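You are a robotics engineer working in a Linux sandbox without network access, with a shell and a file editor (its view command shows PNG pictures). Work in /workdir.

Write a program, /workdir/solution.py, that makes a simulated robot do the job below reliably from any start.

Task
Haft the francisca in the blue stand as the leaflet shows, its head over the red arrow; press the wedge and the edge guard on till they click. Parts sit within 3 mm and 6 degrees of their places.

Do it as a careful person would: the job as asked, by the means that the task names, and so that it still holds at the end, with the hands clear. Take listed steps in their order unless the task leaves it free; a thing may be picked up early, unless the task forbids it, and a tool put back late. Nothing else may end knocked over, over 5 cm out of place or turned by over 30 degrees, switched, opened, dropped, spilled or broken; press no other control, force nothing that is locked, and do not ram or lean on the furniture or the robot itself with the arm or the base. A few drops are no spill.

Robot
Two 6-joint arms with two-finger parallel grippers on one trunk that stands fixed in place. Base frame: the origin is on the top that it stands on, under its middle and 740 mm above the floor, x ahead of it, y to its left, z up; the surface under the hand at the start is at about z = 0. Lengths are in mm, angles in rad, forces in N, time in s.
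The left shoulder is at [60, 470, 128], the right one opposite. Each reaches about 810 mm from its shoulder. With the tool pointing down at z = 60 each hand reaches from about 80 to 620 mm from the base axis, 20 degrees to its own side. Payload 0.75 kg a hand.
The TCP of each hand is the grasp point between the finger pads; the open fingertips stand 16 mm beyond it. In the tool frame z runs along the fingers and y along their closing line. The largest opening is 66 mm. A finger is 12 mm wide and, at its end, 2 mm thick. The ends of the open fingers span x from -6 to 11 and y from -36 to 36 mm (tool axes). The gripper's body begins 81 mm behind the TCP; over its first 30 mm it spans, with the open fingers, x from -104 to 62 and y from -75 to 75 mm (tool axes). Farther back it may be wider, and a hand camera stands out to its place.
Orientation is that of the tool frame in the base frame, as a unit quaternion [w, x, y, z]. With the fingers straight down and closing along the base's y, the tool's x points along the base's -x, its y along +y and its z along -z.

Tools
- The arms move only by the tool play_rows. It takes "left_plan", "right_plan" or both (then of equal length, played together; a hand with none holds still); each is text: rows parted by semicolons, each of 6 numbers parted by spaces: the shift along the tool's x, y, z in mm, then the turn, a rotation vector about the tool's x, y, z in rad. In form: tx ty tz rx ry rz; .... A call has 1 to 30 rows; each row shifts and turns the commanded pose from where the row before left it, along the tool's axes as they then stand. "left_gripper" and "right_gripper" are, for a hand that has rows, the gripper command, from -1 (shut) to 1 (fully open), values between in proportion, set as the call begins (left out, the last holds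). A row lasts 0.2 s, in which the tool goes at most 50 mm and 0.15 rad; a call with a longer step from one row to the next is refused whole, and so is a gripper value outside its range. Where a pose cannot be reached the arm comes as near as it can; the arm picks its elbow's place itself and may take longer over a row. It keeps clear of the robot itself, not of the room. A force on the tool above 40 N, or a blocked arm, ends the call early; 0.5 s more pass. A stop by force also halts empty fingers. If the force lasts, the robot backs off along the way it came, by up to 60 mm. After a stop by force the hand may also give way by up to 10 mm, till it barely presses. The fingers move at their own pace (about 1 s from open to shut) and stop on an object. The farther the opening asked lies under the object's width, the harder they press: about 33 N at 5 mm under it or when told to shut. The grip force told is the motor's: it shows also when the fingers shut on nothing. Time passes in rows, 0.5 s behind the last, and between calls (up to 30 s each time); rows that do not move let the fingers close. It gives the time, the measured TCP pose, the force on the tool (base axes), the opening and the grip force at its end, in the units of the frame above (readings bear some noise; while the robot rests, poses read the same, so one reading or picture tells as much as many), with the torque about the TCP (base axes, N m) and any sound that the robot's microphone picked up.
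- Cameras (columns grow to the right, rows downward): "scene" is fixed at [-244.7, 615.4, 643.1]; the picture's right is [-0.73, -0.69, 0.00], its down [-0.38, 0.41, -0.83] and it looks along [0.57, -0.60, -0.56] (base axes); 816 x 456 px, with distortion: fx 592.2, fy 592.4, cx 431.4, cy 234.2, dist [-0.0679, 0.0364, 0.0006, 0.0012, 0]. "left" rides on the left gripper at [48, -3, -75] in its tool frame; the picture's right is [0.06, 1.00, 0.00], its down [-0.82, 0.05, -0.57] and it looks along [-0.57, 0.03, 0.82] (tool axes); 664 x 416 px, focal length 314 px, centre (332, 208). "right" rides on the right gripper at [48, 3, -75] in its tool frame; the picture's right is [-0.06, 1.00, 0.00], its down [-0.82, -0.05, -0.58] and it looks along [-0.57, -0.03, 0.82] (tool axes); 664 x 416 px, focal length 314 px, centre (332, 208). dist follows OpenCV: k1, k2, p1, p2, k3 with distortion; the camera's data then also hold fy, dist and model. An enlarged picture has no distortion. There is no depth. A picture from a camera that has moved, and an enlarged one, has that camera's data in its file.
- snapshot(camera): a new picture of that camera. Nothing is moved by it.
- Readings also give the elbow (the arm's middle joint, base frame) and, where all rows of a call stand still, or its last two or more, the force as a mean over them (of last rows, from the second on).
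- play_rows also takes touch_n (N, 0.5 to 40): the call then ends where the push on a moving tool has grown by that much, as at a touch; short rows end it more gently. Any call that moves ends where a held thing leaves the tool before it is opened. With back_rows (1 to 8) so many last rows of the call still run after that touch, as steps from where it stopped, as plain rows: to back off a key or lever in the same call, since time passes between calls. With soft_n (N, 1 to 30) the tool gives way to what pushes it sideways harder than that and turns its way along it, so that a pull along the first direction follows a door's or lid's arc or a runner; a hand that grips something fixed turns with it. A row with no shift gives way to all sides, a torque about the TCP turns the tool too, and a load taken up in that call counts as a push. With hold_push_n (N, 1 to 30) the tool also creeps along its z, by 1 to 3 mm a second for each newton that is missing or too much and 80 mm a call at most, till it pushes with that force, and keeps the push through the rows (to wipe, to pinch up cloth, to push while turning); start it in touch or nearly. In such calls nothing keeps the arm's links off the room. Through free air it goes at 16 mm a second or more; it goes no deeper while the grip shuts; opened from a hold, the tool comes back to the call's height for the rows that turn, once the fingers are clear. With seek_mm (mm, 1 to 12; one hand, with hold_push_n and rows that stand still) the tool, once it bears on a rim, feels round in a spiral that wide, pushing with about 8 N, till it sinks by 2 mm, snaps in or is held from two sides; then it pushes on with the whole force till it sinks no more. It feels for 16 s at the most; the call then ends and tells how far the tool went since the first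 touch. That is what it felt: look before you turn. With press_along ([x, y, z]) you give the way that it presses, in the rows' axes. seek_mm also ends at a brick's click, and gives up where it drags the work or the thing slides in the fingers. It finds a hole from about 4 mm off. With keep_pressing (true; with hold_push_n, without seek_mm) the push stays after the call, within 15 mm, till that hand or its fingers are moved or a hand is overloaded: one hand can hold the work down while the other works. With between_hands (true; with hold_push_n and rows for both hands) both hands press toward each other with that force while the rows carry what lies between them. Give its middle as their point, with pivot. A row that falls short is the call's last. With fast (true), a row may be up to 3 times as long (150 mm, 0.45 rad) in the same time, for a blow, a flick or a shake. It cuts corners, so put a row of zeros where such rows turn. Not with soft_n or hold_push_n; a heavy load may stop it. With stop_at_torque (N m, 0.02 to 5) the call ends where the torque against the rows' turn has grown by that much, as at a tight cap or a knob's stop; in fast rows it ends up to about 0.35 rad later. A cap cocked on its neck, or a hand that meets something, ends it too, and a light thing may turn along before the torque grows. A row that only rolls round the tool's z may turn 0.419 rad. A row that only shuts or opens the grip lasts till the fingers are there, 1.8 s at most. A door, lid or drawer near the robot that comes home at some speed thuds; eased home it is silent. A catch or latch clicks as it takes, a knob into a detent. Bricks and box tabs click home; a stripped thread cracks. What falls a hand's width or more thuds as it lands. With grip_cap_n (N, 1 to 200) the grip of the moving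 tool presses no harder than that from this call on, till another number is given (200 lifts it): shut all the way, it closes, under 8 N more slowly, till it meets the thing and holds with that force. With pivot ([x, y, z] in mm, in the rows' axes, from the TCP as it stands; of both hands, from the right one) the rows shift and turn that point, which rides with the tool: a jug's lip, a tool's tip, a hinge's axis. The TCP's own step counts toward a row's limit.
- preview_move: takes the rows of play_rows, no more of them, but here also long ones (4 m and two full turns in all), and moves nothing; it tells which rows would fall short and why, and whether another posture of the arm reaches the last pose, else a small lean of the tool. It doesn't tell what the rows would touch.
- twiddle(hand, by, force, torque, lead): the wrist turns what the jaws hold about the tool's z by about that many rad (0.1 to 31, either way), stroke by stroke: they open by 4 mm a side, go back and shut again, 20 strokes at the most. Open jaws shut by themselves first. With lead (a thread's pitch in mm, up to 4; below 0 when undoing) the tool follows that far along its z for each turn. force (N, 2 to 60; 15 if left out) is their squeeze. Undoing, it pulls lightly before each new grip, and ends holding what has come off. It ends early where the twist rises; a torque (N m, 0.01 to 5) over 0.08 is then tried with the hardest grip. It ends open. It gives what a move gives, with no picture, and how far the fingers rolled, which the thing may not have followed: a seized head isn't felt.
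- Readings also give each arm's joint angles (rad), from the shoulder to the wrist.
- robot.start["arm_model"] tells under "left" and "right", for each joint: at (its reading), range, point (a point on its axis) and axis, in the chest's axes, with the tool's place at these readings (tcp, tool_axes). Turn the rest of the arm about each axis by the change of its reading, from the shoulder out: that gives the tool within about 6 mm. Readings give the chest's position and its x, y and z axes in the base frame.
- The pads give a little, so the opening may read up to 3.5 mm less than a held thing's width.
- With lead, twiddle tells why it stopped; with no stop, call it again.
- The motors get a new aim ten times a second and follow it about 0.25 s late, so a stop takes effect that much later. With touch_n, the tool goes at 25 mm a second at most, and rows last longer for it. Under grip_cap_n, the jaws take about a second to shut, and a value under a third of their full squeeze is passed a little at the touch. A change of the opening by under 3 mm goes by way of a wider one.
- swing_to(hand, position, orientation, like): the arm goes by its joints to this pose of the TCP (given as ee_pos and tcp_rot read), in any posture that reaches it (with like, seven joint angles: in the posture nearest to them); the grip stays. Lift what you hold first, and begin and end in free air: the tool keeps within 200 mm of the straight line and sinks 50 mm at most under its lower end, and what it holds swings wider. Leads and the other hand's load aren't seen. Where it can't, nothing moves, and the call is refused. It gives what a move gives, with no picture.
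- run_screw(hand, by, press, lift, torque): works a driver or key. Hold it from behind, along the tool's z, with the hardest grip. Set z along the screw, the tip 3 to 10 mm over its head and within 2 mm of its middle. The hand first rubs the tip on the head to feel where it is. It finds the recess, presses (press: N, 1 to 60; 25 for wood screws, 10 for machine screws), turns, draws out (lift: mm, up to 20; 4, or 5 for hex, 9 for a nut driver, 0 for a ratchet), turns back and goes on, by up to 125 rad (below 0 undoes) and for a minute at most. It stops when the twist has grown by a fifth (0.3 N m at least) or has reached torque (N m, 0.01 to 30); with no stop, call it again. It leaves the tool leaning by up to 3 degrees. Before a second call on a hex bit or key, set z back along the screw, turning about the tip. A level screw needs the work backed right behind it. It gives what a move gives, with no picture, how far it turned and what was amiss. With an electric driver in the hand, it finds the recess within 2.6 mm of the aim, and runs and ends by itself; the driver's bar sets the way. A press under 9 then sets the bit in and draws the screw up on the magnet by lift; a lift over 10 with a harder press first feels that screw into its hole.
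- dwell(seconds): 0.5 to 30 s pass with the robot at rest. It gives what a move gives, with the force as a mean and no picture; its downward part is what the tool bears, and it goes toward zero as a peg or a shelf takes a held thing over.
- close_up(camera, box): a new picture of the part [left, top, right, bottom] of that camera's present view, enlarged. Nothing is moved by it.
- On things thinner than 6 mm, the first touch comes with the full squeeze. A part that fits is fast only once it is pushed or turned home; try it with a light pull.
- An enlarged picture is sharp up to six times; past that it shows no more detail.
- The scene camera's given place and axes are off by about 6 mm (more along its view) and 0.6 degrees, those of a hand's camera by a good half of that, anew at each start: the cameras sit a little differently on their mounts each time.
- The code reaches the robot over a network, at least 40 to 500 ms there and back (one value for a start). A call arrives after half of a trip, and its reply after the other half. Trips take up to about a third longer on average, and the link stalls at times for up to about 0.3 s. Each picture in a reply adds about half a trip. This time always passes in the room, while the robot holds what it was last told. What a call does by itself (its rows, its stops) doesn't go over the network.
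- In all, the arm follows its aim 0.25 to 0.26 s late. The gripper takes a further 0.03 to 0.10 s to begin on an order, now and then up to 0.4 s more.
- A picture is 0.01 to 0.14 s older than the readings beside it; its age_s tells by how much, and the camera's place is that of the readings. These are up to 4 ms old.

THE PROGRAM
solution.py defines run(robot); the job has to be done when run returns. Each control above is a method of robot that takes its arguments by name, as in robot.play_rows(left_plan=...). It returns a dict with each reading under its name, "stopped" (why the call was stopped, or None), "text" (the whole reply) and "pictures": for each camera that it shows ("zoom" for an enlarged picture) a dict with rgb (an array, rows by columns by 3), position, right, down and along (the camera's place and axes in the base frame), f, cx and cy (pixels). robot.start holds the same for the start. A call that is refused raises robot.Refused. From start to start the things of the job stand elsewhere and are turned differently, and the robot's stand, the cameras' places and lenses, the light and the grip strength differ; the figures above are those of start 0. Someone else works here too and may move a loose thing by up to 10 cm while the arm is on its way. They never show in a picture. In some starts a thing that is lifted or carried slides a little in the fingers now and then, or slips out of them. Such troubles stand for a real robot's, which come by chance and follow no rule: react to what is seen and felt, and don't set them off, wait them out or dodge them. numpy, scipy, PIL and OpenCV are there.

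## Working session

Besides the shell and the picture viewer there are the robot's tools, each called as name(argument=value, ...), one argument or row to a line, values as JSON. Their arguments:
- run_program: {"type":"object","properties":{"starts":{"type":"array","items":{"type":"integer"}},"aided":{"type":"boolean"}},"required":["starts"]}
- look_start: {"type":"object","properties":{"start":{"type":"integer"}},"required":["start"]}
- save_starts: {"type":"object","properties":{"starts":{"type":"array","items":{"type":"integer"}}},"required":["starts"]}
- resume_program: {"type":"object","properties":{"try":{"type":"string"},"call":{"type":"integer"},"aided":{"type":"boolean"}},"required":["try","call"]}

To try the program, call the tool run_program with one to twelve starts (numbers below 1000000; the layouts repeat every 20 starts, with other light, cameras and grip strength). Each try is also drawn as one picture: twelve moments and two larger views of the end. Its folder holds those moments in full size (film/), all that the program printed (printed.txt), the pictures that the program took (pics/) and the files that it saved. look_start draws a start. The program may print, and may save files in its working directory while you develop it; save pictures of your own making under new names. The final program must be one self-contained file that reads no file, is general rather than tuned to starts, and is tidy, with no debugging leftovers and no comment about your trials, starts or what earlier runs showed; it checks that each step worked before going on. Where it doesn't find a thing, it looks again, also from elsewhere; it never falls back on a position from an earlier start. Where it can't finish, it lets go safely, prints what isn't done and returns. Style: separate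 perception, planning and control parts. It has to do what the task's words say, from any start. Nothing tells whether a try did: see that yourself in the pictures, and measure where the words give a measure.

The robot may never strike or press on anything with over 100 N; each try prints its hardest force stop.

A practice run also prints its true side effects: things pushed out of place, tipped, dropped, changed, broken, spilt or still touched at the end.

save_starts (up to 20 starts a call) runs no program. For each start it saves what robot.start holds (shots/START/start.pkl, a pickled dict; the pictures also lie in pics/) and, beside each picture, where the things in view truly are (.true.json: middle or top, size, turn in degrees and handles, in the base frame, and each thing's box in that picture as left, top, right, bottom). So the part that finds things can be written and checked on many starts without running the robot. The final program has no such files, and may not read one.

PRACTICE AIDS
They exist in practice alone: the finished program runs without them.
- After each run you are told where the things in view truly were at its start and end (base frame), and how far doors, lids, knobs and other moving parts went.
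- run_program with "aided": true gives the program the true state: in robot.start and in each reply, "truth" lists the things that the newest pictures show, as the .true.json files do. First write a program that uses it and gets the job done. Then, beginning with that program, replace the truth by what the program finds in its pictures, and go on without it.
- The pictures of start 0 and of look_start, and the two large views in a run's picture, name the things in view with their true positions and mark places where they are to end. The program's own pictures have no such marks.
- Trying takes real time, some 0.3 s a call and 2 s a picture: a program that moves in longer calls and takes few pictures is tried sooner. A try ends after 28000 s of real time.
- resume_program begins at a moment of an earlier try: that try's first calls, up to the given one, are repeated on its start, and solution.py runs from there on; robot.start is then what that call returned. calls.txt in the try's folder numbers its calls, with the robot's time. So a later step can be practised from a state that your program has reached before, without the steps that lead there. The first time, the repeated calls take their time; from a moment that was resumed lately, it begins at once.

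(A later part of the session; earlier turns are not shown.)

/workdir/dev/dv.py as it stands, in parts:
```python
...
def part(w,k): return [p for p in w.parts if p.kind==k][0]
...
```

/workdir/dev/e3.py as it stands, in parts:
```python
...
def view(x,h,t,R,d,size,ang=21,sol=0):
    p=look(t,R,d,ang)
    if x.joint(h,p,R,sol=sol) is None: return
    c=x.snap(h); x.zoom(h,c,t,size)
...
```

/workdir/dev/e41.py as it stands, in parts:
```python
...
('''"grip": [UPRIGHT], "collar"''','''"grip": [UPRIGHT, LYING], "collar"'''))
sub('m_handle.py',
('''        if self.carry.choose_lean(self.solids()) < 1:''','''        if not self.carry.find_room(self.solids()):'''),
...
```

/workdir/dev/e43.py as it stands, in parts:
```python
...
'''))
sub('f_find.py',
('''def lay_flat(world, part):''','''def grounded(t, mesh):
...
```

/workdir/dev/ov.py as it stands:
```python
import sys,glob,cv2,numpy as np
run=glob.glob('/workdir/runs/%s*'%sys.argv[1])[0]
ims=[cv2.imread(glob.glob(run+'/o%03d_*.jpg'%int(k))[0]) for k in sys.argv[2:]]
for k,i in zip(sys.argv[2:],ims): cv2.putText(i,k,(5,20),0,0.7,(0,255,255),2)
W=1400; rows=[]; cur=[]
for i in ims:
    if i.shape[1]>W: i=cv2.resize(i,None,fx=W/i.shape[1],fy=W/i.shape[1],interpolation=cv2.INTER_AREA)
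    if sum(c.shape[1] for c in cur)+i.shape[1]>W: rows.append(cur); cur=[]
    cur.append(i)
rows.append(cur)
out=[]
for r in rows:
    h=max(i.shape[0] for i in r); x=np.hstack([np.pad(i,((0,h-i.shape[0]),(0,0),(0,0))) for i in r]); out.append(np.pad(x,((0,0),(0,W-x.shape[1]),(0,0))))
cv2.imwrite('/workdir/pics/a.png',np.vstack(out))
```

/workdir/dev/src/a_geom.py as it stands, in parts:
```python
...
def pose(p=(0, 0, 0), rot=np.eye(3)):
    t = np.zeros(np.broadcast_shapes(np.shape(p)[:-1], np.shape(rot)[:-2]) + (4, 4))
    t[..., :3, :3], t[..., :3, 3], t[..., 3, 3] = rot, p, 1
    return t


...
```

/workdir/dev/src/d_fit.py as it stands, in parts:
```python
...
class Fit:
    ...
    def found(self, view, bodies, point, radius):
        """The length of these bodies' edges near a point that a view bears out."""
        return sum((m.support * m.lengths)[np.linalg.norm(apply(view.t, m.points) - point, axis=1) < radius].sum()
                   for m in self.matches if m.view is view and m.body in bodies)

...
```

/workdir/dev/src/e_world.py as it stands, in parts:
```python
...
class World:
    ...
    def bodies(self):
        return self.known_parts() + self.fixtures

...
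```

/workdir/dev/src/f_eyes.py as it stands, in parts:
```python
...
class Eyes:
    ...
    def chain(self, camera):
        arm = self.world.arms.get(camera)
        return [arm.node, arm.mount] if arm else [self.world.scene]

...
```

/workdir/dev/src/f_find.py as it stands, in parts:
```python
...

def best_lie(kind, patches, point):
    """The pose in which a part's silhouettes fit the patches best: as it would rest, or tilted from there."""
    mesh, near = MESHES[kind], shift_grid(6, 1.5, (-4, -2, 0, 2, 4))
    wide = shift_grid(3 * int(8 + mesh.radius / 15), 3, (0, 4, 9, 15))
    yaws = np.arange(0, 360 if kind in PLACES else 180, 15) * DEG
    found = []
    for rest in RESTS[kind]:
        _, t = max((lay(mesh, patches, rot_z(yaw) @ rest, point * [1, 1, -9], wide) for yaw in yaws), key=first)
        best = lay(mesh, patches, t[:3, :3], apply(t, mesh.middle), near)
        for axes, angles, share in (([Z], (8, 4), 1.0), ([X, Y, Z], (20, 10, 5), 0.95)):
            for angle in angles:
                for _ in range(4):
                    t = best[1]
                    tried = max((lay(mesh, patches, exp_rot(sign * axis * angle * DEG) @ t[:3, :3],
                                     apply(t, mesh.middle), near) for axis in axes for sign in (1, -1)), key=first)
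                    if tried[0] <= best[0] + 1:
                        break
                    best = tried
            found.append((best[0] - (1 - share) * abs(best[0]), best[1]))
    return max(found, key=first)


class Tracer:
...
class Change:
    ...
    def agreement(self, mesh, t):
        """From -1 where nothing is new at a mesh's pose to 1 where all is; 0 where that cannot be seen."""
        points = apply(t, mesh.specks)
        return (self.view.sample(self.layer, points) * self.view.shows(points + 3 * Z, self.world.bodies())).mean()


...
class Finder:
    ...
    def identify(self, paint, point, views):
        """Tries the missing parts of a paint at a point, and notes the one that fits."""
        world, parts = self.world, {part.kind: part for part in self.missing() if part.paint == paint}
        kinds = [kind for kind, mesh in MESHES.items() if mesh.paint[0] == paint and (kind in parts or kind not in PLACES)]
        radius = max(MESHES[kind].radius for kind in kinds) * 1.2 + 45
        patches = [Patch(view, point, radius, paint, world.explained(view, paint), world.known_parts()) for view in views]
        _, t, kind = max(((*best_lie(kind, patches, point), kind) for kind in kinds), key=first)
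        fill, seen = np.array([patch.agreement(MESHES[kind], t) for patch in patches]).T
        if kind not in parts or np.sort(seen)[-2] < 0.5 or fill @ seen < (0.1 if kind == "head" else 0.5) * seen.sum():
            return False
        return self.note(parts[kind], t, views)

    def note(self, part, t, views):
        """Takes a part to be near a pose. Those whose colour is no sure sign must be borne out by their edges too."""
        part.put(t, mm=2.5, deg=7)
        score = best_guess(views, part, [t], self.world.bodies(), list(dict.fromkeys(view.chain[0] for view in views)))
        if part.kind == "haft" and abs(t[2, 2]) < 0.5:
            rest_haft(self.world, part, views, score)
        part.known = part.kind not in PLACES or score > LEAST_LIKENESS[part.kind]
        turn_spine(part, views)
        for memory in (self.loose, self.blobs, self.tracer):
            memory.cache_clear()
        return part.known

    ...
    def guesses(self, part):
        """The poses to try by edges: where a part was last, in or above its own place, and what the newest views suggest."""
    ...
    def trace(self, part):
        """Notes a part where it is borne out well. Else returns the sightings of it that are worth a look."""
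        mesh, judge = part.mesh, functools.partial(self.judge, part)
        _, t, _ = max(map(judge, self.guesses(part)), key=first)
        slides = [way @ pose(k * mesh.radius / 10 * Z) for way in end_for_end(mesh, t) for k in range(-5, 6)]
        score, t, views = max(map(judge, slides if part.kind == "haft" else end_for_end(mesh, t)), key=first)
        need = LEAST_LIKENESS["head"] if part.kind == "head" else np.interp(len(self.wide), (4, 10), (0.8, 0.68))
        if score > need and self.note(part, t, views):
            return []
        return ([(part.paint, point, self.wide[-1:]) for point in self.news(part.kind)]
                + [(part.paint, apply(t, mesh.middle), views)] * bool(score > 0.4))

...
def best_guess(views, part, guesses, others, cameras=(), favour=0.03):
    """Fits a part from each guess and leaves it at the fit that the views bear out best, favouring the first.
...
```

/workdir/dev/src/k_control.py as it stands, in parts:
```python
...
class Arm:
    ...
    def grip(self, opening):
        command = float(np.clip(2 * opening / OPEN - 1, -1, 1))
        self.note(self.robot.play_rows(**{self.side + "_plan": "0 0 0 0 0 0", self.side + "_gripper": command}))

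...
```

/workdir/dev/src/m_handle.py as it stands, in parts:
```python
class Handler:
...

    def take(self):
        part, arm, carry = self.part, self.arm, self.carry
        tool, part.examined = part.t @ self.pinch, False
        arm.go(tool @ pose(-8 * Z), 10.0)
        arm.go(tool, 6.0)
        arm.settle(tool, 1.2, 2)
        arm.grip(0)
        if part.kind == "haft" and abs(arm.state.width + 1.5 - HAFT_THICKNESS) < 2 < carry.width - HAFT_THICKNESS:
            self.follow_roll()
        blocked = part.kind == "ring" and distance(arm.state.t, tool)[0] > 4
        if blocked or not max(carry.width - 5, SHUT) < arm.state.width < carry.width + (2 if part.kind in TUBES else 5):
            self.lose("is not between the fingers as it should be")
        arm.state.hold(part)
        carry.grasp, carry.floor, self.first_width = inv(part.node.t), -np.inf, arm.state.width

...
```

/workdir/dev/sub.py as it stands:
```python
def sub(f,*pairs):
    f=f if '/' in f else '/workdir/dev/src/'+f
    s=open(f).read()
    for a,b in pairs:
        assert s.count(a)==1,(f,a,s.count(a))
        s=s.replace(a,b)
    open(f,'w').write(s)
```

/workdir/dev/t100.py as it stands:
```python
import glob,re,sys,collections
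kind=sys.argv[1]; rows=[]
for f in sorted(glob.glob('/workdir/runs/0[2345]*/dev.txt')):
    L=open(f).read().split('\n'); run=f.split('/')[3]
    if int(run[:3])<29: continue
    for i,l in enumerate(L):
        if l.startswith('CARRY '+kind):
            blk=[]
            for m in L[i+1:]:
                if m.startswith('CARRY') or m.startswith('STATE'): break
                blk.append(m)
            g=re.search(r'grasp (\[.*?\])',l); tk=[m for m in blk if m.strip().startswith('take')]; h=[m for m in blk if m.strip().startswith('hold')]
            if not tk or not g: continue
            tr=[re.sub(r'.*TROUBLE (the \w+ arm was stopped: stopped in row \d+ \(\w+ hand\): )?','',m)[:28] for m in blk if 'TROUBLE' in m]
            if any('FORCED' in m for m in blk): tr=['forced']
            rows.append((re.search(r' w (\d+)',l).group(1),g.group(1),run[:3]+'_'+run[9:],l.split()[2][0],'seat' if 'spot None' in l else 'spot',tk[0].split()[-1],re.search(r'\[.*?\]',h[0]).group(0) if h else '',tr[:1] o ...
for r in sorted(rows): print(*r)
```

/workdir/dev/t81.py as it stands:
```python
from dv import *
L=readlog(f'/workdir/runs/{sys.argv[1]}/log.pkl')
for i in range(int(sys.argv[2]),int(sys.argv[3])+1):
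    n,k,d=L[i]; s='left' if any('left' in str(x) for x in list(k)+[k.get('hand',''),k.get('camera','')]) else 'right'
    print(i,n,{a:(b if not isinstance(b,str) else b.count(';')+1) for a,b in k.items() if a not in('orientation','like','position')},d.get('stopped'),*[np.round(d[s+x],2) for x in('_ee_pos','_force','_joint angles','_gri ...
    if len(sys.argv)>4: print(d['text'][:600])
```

```bash
cd /workdir/dev; python3 - <<'E'
from sub import sub
sub('f_find.py',('''def best_lie(kind, patches, point):
    """The pose in which a part's silhouettes fit the patches best: as it would rest, or tilted from there."""''',
'''def best_lies(kind, patches, point):
    """How well a part's silhouettes fit the patches, at rest or tilted from there, and the poses that come near that."""'''),
("""            found.append((best[0] - (1 - share) * abs(best[0]), best[1]))
    return max(found, key=first)
""","""            found.append((best[0] - (1 - share) * abs(best[0]), best[1]))
    found.sort(key=first, reverse=True)
    return found[0][0], [t for score, t in found if found[0][0] - score <= 0.08 * abs(score)]
"""),
("""        _, t, kind = max(((*best_lie(kind, patches, point), kind) for kind in kinds), key=first)
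        fill, seen = np.array([patch.agreement(MESHES[kind], t) for patch in patches]).T""",
"""        _, lies, kind = max(((*best_lies(kind, patches, point), kind) for kind in kinds), key=first)
        fill, seen = np.array([patch.agreement(MESHES[kind], lies[0]) for patch in patches]).T"""),
("return self.note(parts[kind], t, views)","return self.note(parts[kind], lies, views)"),
('''    def note(self, part, t, views):
        """Takes a part to be near a pose. Those whose colour is no sure sign must be borne out by their edges too."""
        part.put(t, mm=2.5, deg=7)
        score = best_guess(views, part, [t], self.world.bodies(), list(dict.fromkeys(view.chain[0] for view in views)))
        if part.kind == "haft" and abs(t[2, 2]) < 0.5:''',
'''    def note(self, part, guesses, views):
        """Takes a part to be near one of some poses. Where its colour is no sure sign, its edges must bear that out."""
        part.put(guesses[0], mm=2.5, deg=7)
        cameras = list(dict.fromkeys(view.chain[0] for view in views))
        score = best_guess(views, part, guesses, self.world.bodies(), cameras)
        if part.kind == "haft" and abs(part.t[2, 2]) < 0.5:'''),
("self.note(part, t, views):","self.note(part, [t], views):"))
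E
grep -n "best_lie\b" src/*.py; grep -n -B3 -A22 "CARRY haft" ../runs/049_start209/dev.txt | cut -c1-170 | head -60; python3 ov.py 049_start209 11 12 13 14 15 16
```

```text
74-  !! TROUBLE the right arm was stopped: stopped in row 2 (right hand): the force on the tool passed its limit at 47 N (the readings are from after the stop); the comma
75-STATE 7 call 88
76-  travel right [ 425. -407.  350.] err 1.5 call 90
77:CARRY haft left cost 1.1 spot None w 30 open 52 back 50 grasp [ -1.3  -5.  154.7] call 92 t None
78-  travel left [147.  -6.  80.] err 3.3 call 94
79-   fit 11 haft [0.82] E[0.3 3.6 0.7] y-0 t90/90 L 1.13 arm 3.8/0.2
80-   fit 12 haft [0.84] E[0.2 3.4 0.1] y-0 t90/90 L 1.15 arm 0.7/0.2
81-  !! TROUBLE the haft is not between the fingers as it should be call 103
82-STATE 8 call 105
83-  travel left [423. 406. 348.] err 1.9 call 106
84-  travel left [237.  11. 160.] err 0.5 call 109
85-  locate left True [-0.1  1.3 -0.2  0.   0.5 -0. ]
86-  travel left [235.   8. 157.] err 2.0 call 111
87-  locate left True [0.  0.1 0.1 0.  0.  0. ]
88-  travel left [ 40. 209. 220.] err 0.9 call 113
89-  locate left True [ 0.5 -0.1 -0.9 -0.1 -0.   0.3]
90-  travel left [426. 405. 351.] err 1.9 call 115
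91-  travel right [ 40.   2. 305.] err 4.9 call 116
92-  locate right True [-0.7 -0.9 -0.  -0.   0.   0. ]
93- found 
94-    ring [261.8 -31.9  15. ] E[-1.2  4.1  0. ] y0 t0/0 
95-    grip [ 38.  222.6  45. ] E[1.  2.6 0. ] y-0 t0/0 
96-    ring [366.6 161.5   7. ] E[-1.4 -0.5  0. ] y-1 t0/0 
97-    collar [205.7 141.   14. ] E[0.7 1.  0. ] y-0 t0/0 
98-    guard [ 159.5 -334.7    5.4] E[  3.5   6.4 -15.6] y0 t86/11 stand [265.4  31.4   0. ] call 117
99:CARRY haft right cost 0.9 spot None w 30 open 52 back 50 grasp [  0.5   1.9 152.9] call 117 t None
100-  travel right [164. -18.  67.] err 0.9 call 119
101-   fit 13 haft [0.73] E[-1.3 -3.9 -7.9] y-1 t88/90 L 1.02 arm 1.7/0.2
102-STATE 9 call 120
103:CARRY haft right cost 2.6 spot None w 30 open 52 back 28 grasp [  0.   -4.1 155.6] call 120 t None
104-  travel right [149. -11.  50.] err 2.6 call 122
105-   fit 14 haft [0.68] E[ 0.9 -1.9 -3.5] y-0 t90/90 L 0.98 arm 0.3/0.3
106-   fit 15 haft [0.7] E[ 1.  -2.1 -3.8] y-0 t89/90 L 1.00 arm 0.3/0.0
107-  take [-0.2  0.1  0.5 -0.1  0.1 -0.2] width 25.5
108-   hold 16 1.08 [-0.  -0.8  0.1 -1.6 -0.3 -0. ] 25.5 E[ 1.  -0.9 -7.6] y0 t88/90
109-  travel right [260.  30. 201.] err 1.5 call 133
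110-  travel left [289. 124.  55.] err 3.4 call 134
111-  locate left True [ 5.4  0.9 -1.9 -0.1 -0.7  0.2]
112-   hold  0.96 [ 0.4 -3.4 -3.5  1.8 -0.6 39.1] 24.8 E[0.5 0.6 0.3] y0 t2/2
113-   fit 17 haft [0.76 0.76 0.81] E[0.7 1.2 0.6] y-2 t2/2 L 1.00 arm 0.1/0.0 1.1/0.3
114-   blind None [(10, 0), (95, 258), (247, 387)]
115-  !! TROUBLE the haft does not lie in the fingers as it should call 139
116-  travel left [429. 404. 350.] err 4.8 call 142
117-  travel right [ 460. -301.  201.] err 1.7 call 143
118-   hold 18 1.08 [  3.2   4.8   3.5   0.1  -0.1 -16.3] 24.9 E[5.1 1.2 3.3] y-19 t2/2
119-  travel right [ 460. -298.   65.] err 2.4 call 146
120-   hold 19 0.84 [ 2.  -0.2  0.  -0.3  0.  31.4] 22.3 E[-4.7 -1.6 -6.4] y-1 t90/90
121-  press 4 short -9.4 off 1.0 turn 0.2 [-0.2  1.6  6.8] []
122-   fit 20 haft [0.37] E[14.3 -1.  -4.4] y1 t89/91 L 0.67 arm 2.2/0.2
123-  locate right False [ 0.  0. -0. -0. -0.  0.]
124-   fit 21 haft [0.6] E[ 5.7  0.4 -2.8] y-1 t89/91 L 0.89 arm 0.2/0.0
125-STATE 10 call 158
126:CARRY haft right cost 5.3 spot None w 30 open 52 back 50 grasp [  0.   -7.2 129.1] call 158 t None
127-  travel right [ 462. -294.   58.] err 0.5 call 160
128-   fit 22 haft [0.73] E[ 0.1  0.8 -1.1] y-0 t90/91 L 0.99 arm 0.6/0.1
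129-   fit 23 haft [0.79] E[-1.1  0.1 -1. ] y-0 t89/91 L 1.04 arm 0.6/0.1
130-  take [ 0.5 -0.2  0.1  0.2 -0.2 -0. ] width 28.7
131-   hold 24 0.97 [ 0.  -1.3  0.4 -0.7  0.2  0. ] 28.7 E[-0.9  1.1 -1.3] y-0 t89/91
132-  travel right [258.  33. 175.] err 1.3 call 171
133-  travel left [290. 126.  54.] err 0.9 call 172
```

View /workdir/pics/a.png

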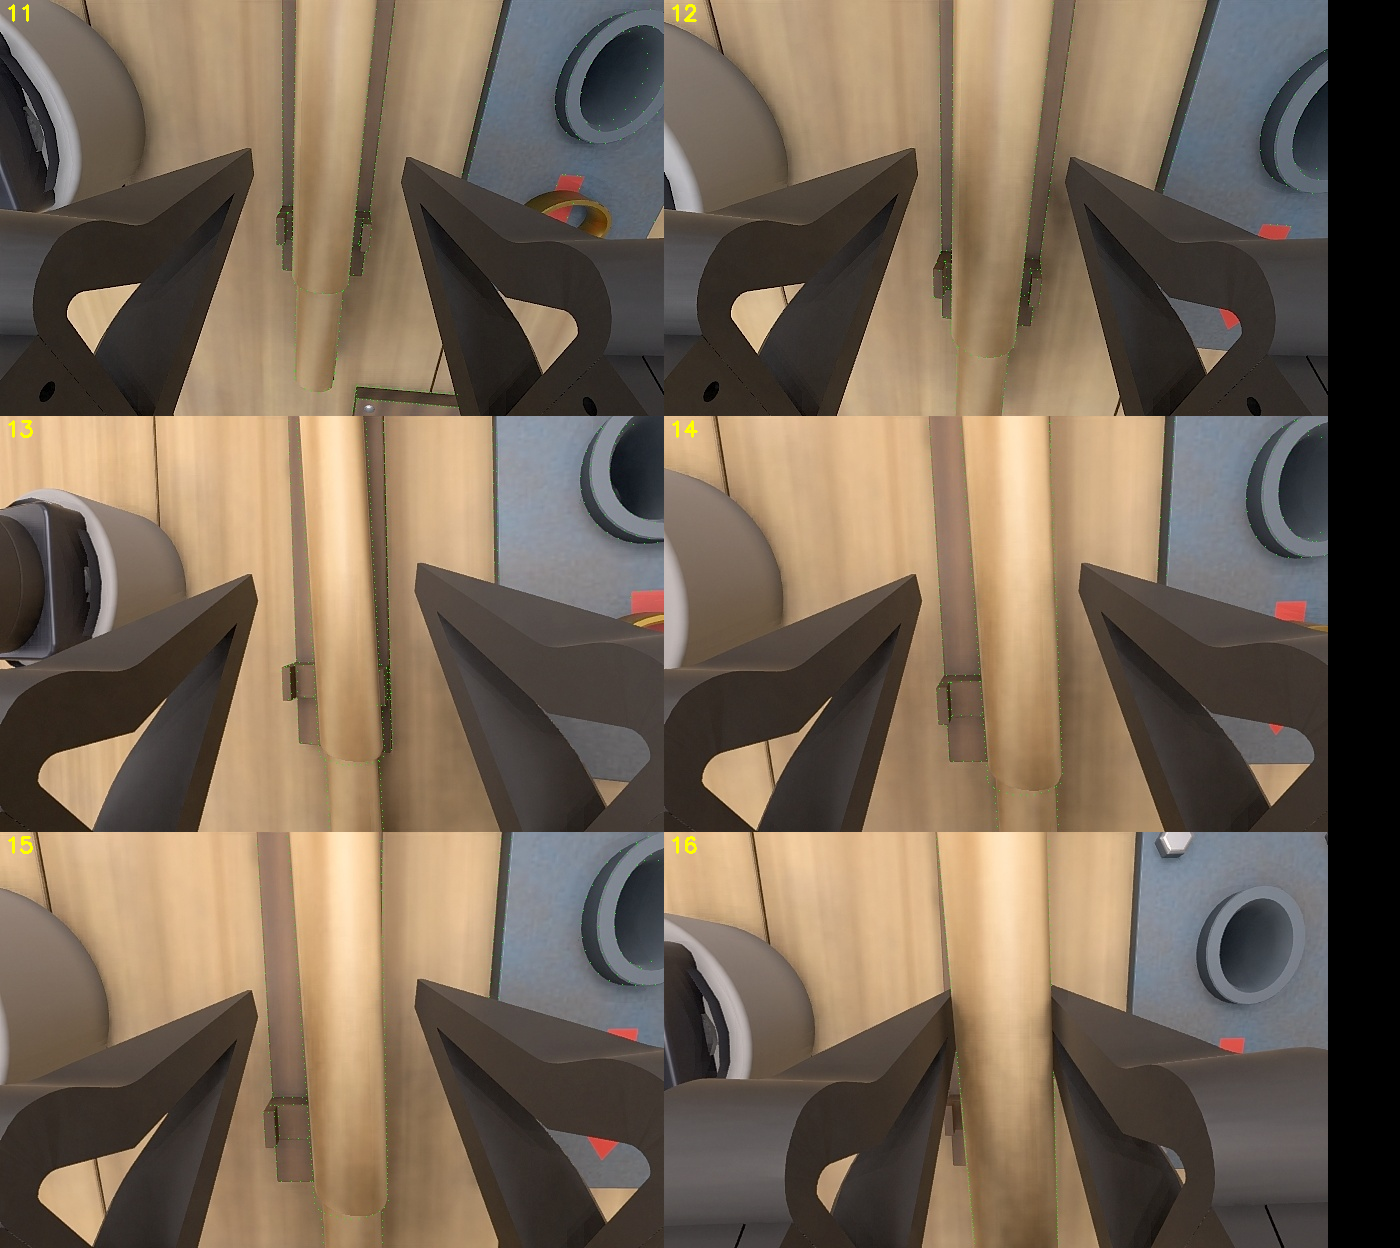

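```bash
cd /workdir/dev; python3 t81.py 049_start209 96 105 | cut -c1-220; python3 t100.py haft | cut -c1-170
```

```text
96 play_rows {'left_plan': 3} None [142.9 -11.5  64.8] [  3.8 -15.4  -0.6] [ 1.4   0.66  0.    1.13 -0.    1.53 -0.22] 51.8
97 play_rows {'left_plan': 5} None [140.5  -6.2  41.7] [ 0.3 -1.7  2.6] [ 1.4   0.66  0.    1.21  0.    1.45 -0.22] 51.8
98 snapshot {'camera': 1} None
99 play_rows {'left_plan': 4} None [138.3  -3.   26.9] [ 0.6 -2.5  3.4] [ 1.41  0.68  0.    1.24 -0.    1.41 -0.22] 51.8
100 play_rows {'left_plan': 3} None [138.1   0.5  17.1] [ 1.6 -3.2  3. ] [ 1.41  0.67  0.    1.28 -0.01  1.37 -0.21] 52.0
101 play_rows {'left_plan': 3} None [138.7   0.2  17.8] [-0.9  3.6  1. ] [ 1.41  0.68  0.    1.27 -0.01  1.38 -0.21] 51.8
102 play_rows {'left_plan': 3} None [138.4  -0.1  18.1] [-0.9  6.6 -3.1] [ 1.41  0.68  0.    1.27 -0.01  1.38 -0.21] 51.8
103 play_rows {'left_plan': 1, 'left_gripper': -1.0} None [152.4   0.   17.8] [ 4.5  2.7 -0.3] [ 1.39  0.68  0.    1.27 -0.02  1.37 -0.2 ] 23.6
104 play_rows {'left_plan': 1, 'left_gripper': 0.5612716963284605} None [138.6  -1.3  18.2] [ 0.2 -1.5 -2.6] [ 1.41  0.68  0.    1.27 -0.01  1.38 -0.2 ] 51.8
105 play_rows {'left_plan': 7} None [141.  -10.9  66.4] [-1.   0.7 -5.1] [ 1.41  0.66  0.    1.14 -0.01  1.53 -0.2 ] 51.8
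22 [  0.7  -0.  153.4] 047_153 l seat 20.6 [-11.4  -1.6  -0.3  -0.5  -1.1  -0.2] ['the haft does not lie in the']
28 [ -1.5  -2.6 156.3] 033_47 r seat 24.4 [ 9.1 10.3  0.8  2.8 -2.8  0.2] ['the haft does not lie in the']
30 [  0.   -1.4 146.8] 044_135 l seat 27.3 [-0.3  1.1 -0.7  0.   0.3  0.4] 
30 [  0.   -4.1 155.6] 049_209 r seat 25.5 [-0.  -0.8  0.1 -1.6 -0.3 -0. ] ['the haft does not lie in the']
30 [  0.   -5.1 154.7] 041_91 r seat 28.0 [-1.   0.   0.3 -0.2  0.5 -0. ] 
30 [  0.   -7.2 129.1] 049_209 r seat 28.7 [ 0.  -1.3  0.4 -0.7  0.2  0. ] 
30 [  0.   -7.2 159.1] 047_153 l seat 28.7 [-2.  10.5  0.9  4.1  0.6  0. ] 
30 [  0.   -8.6 157.7] 047_153 l seat 28.1 [-0.8 -7.2 -0.3 -1.9  0.   0. ] ['the left arm finds no clear ']
30 [  0.  -11.5 148.9] 044_131 r seat 27.8 [ 0.2 -2.   0.1 -0.5  0.  -0.4] 
30 [  1.8   6.7 149.2] 033_56 r seat 27.5 [-1.4  2.2  0.1  0.6  0.5 -0.1] 
30 [  1.8   6.7 149.2] 036_48 r seat 27.5 [-1.   2.2  0.5  0.8  0.2  0. ] 
30 [  1.8   6.7 149.2] 036_50 r seat 27.6 [ 0.4  1.5  1.5  0.7  0.2 -0.1] 
30 [  1.8   6.7 149.2] 049_228 r seat 27.6 [-0.1  1.4  0.9  0.4 -0.1 -0.2] 
30 [  1.8   6.7 149.2] 049_230 r seat 28.0 [-0.1  2.   0.1  0.6  0.2 -0.1] 
30 [  1.8   6.7 149.2] 049_236 r seat 27.6 [-0.8  1.3  1.1  0.4  0.4 -0.1] 
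30 [  1.8   6.7 179.2] 034_67 r seat 27.9 [ -2.  -10.9   5.   -3.4   1.2   0.3] 
30 [  1.8   6.7 179.2] 043_127 r seat 27.7 [-2.  -8.2  1.  -2.5  1.   0.1] 
30 [  1.8   6.7 179.2] 044_147 r seat 27.9 [ -5.1 -15.2   3.   -4.9   1.4   0.2] 
30 [  2.2  -8.3 187.7] 049_227 r seat 27.5 [ 0.3 -3.5  1.5 -1.1 -0.2 -0.1] 
30 [ -0.   -0.7 146.6] 049_234 r seat 26.0 [ 0.1 -0.5  1.9  0.3  0.1  0.3] 
30 [ -0.   -4.1 155.6] 041_91 r seat 28.3 [-1.3  3.3  0.   1.4  0.2 -0. ] ['the haft catches on its way ']
30 [ -0.   -5.1 124.7] 049_234 l seat 28.0 [ 0.5 -0.1  0.  -0.3 -0.4 -0. ] ['the haft does not lie in the']
30 [ -0.   -5.1 154.7] 029_37 l seat 27.6 [-0.9 -1.4  0.  -0.5 -0.  -0.1] 
30 [ -0.   -5.1 154.7] 036_42 l seat 28.8 [-1.9 -0.5  0.9 -0.   0.3  0. ] 
30 [ -0.   -5.1 154.7] 040_91 l seat 27.6 [-1.2 -0.4  0.6  0.1  0.4  0.1] ['forced']
30 [ -0.   -5.1 154.7] 041_91 l seat 28.7 [-1.1 -0.5  0.3 -0.   0.3  0.2] ['forced']
30 [ -0.   -5.1 154.7] 041_98 l seat 29.3 [ 1.1 -2.4  2.  -1.  -0.5 -0.1] 
30 [ -0.   -5.1 154.7] 043_111 l seat 27.7 [ 0.2 -1.3  1.9 -0.2 -0.2 -0. ] 
30 [ -0.   -5.1 154.7] 043_118 l seat 29.4 [-0.4 -2.8  2.2 -0.9  0.1 -0. ] 
30 [ -0.   -5.1 154.7] 043_122 l seat 28.8 [-1.  -2.3  2.9 -0.8  0.  -0. ] 
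30 [ -0.   -5.1 154.7] 044_131 l seat 27.9 [-0.3 -2.3  1.7 -0.8  0.1 -0.1] ['forced']
30 [ -0.   -5.1 154.7] 044_135 l seat 27.7 [-1.5  0.   0.7  0.2  0.5 -0. ] ['forced']
30 [ -0.   -5.1 154.7] 044_138 l seat 28.5 [-1.9 -1.4  1.9 -0.3  0.2 -0.1] 
30 [ -0.   -5.1 154.7] 045_151 l seat 28.1 [-1.6 -1.8  0.5 -0.6  0.6  0.1] 
30 [ -0.   -5.1 154.7] 045_155 l seat 28.8 [ 0.6  0.5  2.5 -0.1 -0.1 -0.2] 
30 [ -0.   -5.1 154.7] 045_157 l seat 28.3 [ 0.1 -0.5 -0.6 -0.2 -0.1  0.1] 
30 [ -0.   -5.1 154.7] 045_158 l seat 29.0 [-1.4  1.   0.1  0.2 -0.1  0. ] 
30 [ -0.   -5.1 184.7] 044_135 l seat 28.5 [-0.7  9.8  2.5  2.3 -0.  -0.2] ['the haft does not lie in the']
30 [ -0.   -6.  153.5] 029_5 l seat 28.4 [-1.2  1.5 -1.1  0.2  0.3  0. ] 
30 [ -0.   -6.  153.5] 030_45 l seat 29.3 [ 1.4 -1.2  2.9 -0.7 -0.3  0.1] 
30 [ -0.   -6.  153.5] 036_41 l seat 28.3 [-0.  -0.2  1.1 -0.3  0.1 -0.2] 
30 [ -0.   -6.  153.5] 040_94 l seat 28.7 [-1.1 -0.4 -0.9 -0.5  0.2 -0. ] 
30 [ -0.   -6.  153.5] 043_119 l seat 28.5 [-0.5 -0.6  2.7 -0.2  0.3  0.2] 
30 [ -0.   -6.  153.5] 044_119 l seat 27.6 [-0.8 -1.2  2.1 -0.3  0.6  0. ] 
30 [ -0.   -6.  153.5] 045_145 l seat 29.2 [-0.8 -1.4  3.  -0.9 -0.  -0. ] 
30 [ -0.   -6.  153.5] 045_154 l seat 27.6 [ 0.7 -2.7  3.6 -1.  -0.3 -0.1] 
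30 [ -0.   -6.  153.5] 045_159 l seat 28.8 [-0.4 -0.3  0.7 -0.6 -0.2 -0.2] 
30 [ -0.   -6.  153.5] 047_141 l seat 28.7 [ 0.3  0.7  0.  -0.1 -0.3 -0.2] 
30 [ -0.   -6.  153.5] 049_234 l seat 28.8 [-0.4 -1.6  4.  -0.8 -0.3 -0. ] ['the haft does not lie in the']
30 [ -1.3  -5.  154.7] 032_44 l seat 27.5 [ 0.6  2.7  1.3  0.7 -0.2  0.1] 
30 [ -1.3  -5.  154.7] 041_92 l seat 28.1 [-1.3  5.2  0.4  1.4 -0.   0.1] 
30 [ -1.3  -5.  154.7] 041_95 l seat 27.8 [ 1.4  2.5  0.4  0.5 -0.2  0. ] ['forced']
30 [ -1.3  -5.  154.7] 043_109 l seat 27.7 [ 3.2  7.6 -0.9  2.2 -0.9  0. ] 
30 [ -1.3  -5.  154.7] 043_112 l seat 27.8 [-0.7 -6.9  7.2 -3.1  0.3  0.3] 
30 [ -1.3  -5.  154.7] 043_115 l seat 27.6 [ 1.5  8.4 -3.   2.2 -0.4 -0.1] 
30 [ -1.3  -5.  154.7] 044_112 l seat 27.8 [-1.   3.8 -1.7  1.1  0.3  0.1] 
30 [ -1.3  -5.  154.7] 049_232 l seat 27.8 [ 0.7  9.  -1.   2.5 -0.2  0. ] 
30 [ -1.3  -5.  154.7] 049_235 l seat 27.6 [-0.   0.4  0.2 -0.1  0.1  0. ] 
30 [ -1.6  -5.8 231.5] 041_95 l seat 26.6 [ 2.3  5.7  2.8  1.2 -0.3  0.2] ['the haft does not lie in the']
30 [ -1.8  -6.7 149.2] 030_43 r seat 27.6 [ 0.4 -2.2  1.4 -0.4  0.1 -0.3] 
30 [ -1.8  -6.7 149.2] 032_46 r seat 28.3 [-0.4 -0.9  0.9 -0.5 -0.3 -0.3] 
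30 [ -1.8  -6.7 149.2] 033_53 r seat 27.5 [ 1.1 -1.3 -0.1 -0.3 -0.4 -0.1] 
30 [ -1.8  -6.7 149.2] 033_66 r seat 27.8 [-2.1 -3.1  4.9 -1.2  0.5 -0.5] 
30 [ -1.8  -6.7 149.2] 034_86 r seat 27.6 [ 0.6 -2.5 -0.4 -0.5 -0.3 -0. ] 
30 [ -1.8  -6.7 149.2] 036_40 r seat 27.5 [ 0.5 -2.  -0.6 -0.5 -0.3  0. ] 
30 [ -1.8  -6.7 149.2] 047_140 r seat 27.7 [ 0.3 -0.9 -0.4 -0.  -0.2  0.1] ['forced']
30 [ -1.8  -6.7 149.2] 047_146 r seat 27.8 [-0.3 -1.2  0.7 -0.4  0.5 -0.1] ['forced']
30 [ -1.8  -6.7 149.2] 047_153 r seat 27.8 [ 0.8 -0.3  0.4 -0.  -0.4  0.1] ['the haft does not go home ca']
30 [ -1.8  -6.7 179.2] 045_143 r seat 27.6 [ 0.2 -0.7 -0.4 -0.1 -0.3 -0. ] 
30 [ 0.  -3.  96.3] 044_131 r seat 27.6 [ 4.   8.6 -7.9  5.8  1.4  0.8] ['the haft does not lie in the']
```

```bash
cd /workdir/dev; python3 - <<'E'
from sub import sub
sub('m_handle.py',("""    def take(self):
        part, arm, carry""","""    def take(self):
        \"\"\"Closes the fingers on the part, most of the way before they are so low that an edge could catch them.\"\"\"
        part, arm, carry"""),
("""        arm.go(tool @ pose(-8 * Z), 10.0)
""","""        arm.go(tool @ pose(-8 * Z), 10.0)
        if arm.state.width > carry.width + 15:
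            arm.grip(carry.width + 10)
"""))
E
grep -B22 -A12 "grip does not lie" ../runs/049_start236/dev.txt | cut -c1-170
```

```text
   fit 23 grip [0.75 0.69 0.   0.65] E[-1.7 -0.4 -1. ] y-5 t3/177 haft [0.   0.47 0.5  0.66] E[-1.2 -0.5 -0.8] y-1 t0/0 L 1.01 arm 2.2/0.1 1.9/0.3
  measure gate 230.0 short 244.9 off 6.2 turn 3.7 lean 0
   hold  0.91 [ 0.3  0.   0.5  0.3  0.1 -2.7] 35.3 E[-0.6 -1.6 -1. ] y-7 t1/180
   fit 24 grip [0.65 0.42 0.  ] E[ 1.1 -2.3 -2.2] y-4 t1/180 haft [0.   0.63 0.41] E[-0.9 -0.6  0.1] y-2 t0/0 L 0.82 arm 0.9/0.1 0.6/0.1
   blind [-0.71  0.71 -0.  ] [(160, 0), (58, 137), (0, 0)]
  travel right [266. -71. 303.] err 1.6 call 172
  locate right True [-0.   0.1  0.4 -0.  -0.  -0. ]
   fit 25 grip [0.65 0.44 0.   0.44] E[ 0.1 -1.7 -2.5] y1 t1/180 haft [0.   0.66 0.43 0.66] E[-1.2 -0.4 -0.6] y-2 t0/0 L 0.80 arm 1.6/0.1 0.3/0.0
  measure gate 230.0 short 242.1 off 2.0 turn 5.8 lean 0
   hold  0.89 [ -4.1  -5.2  -0.2  -1.1   1.1 -12.1] 35.3 E[-4.4  2.1 -2.7] y-11 t1/180
   fit 26 grip [0.56 0.62 0.  ] E[-5.   2.7 -2.5] y-5 t1/180 haft [0.   0.67 0.68] E[-1.3 -0.4 -0.8] y-2 t0/0 L 0.89 arm 0.5/0.2 0.2/0.0
   blind [-0.7   0.71 -0.01] [(126, 0), (83, 151), (0, 20)]
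  travel right [ 211. -208.  330.] err 0.9 call 179
  locate right True [ 0.3  0.  -0.8 -0.1  0.   0.1]
   fit 27 grip [0.64 0.55 0.   0.73] E[-2.5  0.3 -1.2] y-3 t0/180 haft [0.   0.66 0.66 0.56] E[-1.6  0.1 -1. ] y-2 t1/0 L 0.94 arm 2.2/0.1 1.1/0.1
  measure gate 230.0 short 245.8 off 3.1 turn 4.8 lean 0
   hold  0.95 [ 0.6 -0.5  0.7 -0.   0.3 -1.3] 35.2 E[-3.1 -0.5 -0.9] y-6 t1/179
   fit 28 grip [0.74 0.67 0.  ] E[-2.6 -1.8 -0.5] y-5 t1/179 haft [0.   0.53 0.5 ] E[-1.5 -0.3 -0.7] y-1 t0/0 L 1.01 arm 0.9/0.0 0.6/0.1
   blind [-0.02 -1.    0.  ] [(186, 0), (80, 110), (0, 5)]
  travel right [278. -54. 305.] err 3.9 call 186
  locate right True [ 0.5 -0.2 -0.4  0.  -0.   0. ]
   fit 29 grip [0.75 0.64 0.   0.6 ] E[-0.4 -1.6  0.5] y-8 t1/179 haft [0.   0.54 0.55 0.67] E[-0.7 -0.9  0.3] y-1 t0/0 L 0.97 arm 0.4/0.1 0.5/0.1
  !! TROUBLE the grip does not lie in the fingers as it should call 188
  travel right [ 427. -404.  350.] err 2.9 call 191
  travel left [ 44. 180. 128.] err 0.7 call 193
   hold 30 0.91 [ 0.4  3.2 -0.9 -0.2  0.3 -1.2] 35.2 E[-2.7 -1.3 -0.1] y-9 t1/179
  press 2 short 0.6 off 0.9 turn 0.4 [ 2.3  0.4 13.9] []
   fit 31 grip [0.72] E[-4.  -0.7 -0.4] y-7 t0/180 L 1.04 arm 0.5/0.1
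STATE 7 call 201
CARRY grip left cost 2.6 spot None w 36 open 58 back 50 grasp [-0.3 -0.5  4.6] call 201 t None
  travel left [ 41. 176. 152.] err 0.5 call 203
   fit 32 grip [0.78] E[-1.1 -0.9 -0.3] y-1 t0/180 L 0.95 arm 0.8/0.1
  travel left [ 80. 162.  76.] err 1.7 call 205
   fit 33 grip [0.78] E[-2.1 -0.5 -0.2] y-1 t0/180 L 1.09 arm 0.5/0.2
   fit 34 grip [0.65] E[-1.7 -0.7 -0.1] y-1 t0/180 L 0.95 arm 0.3/0.0
```

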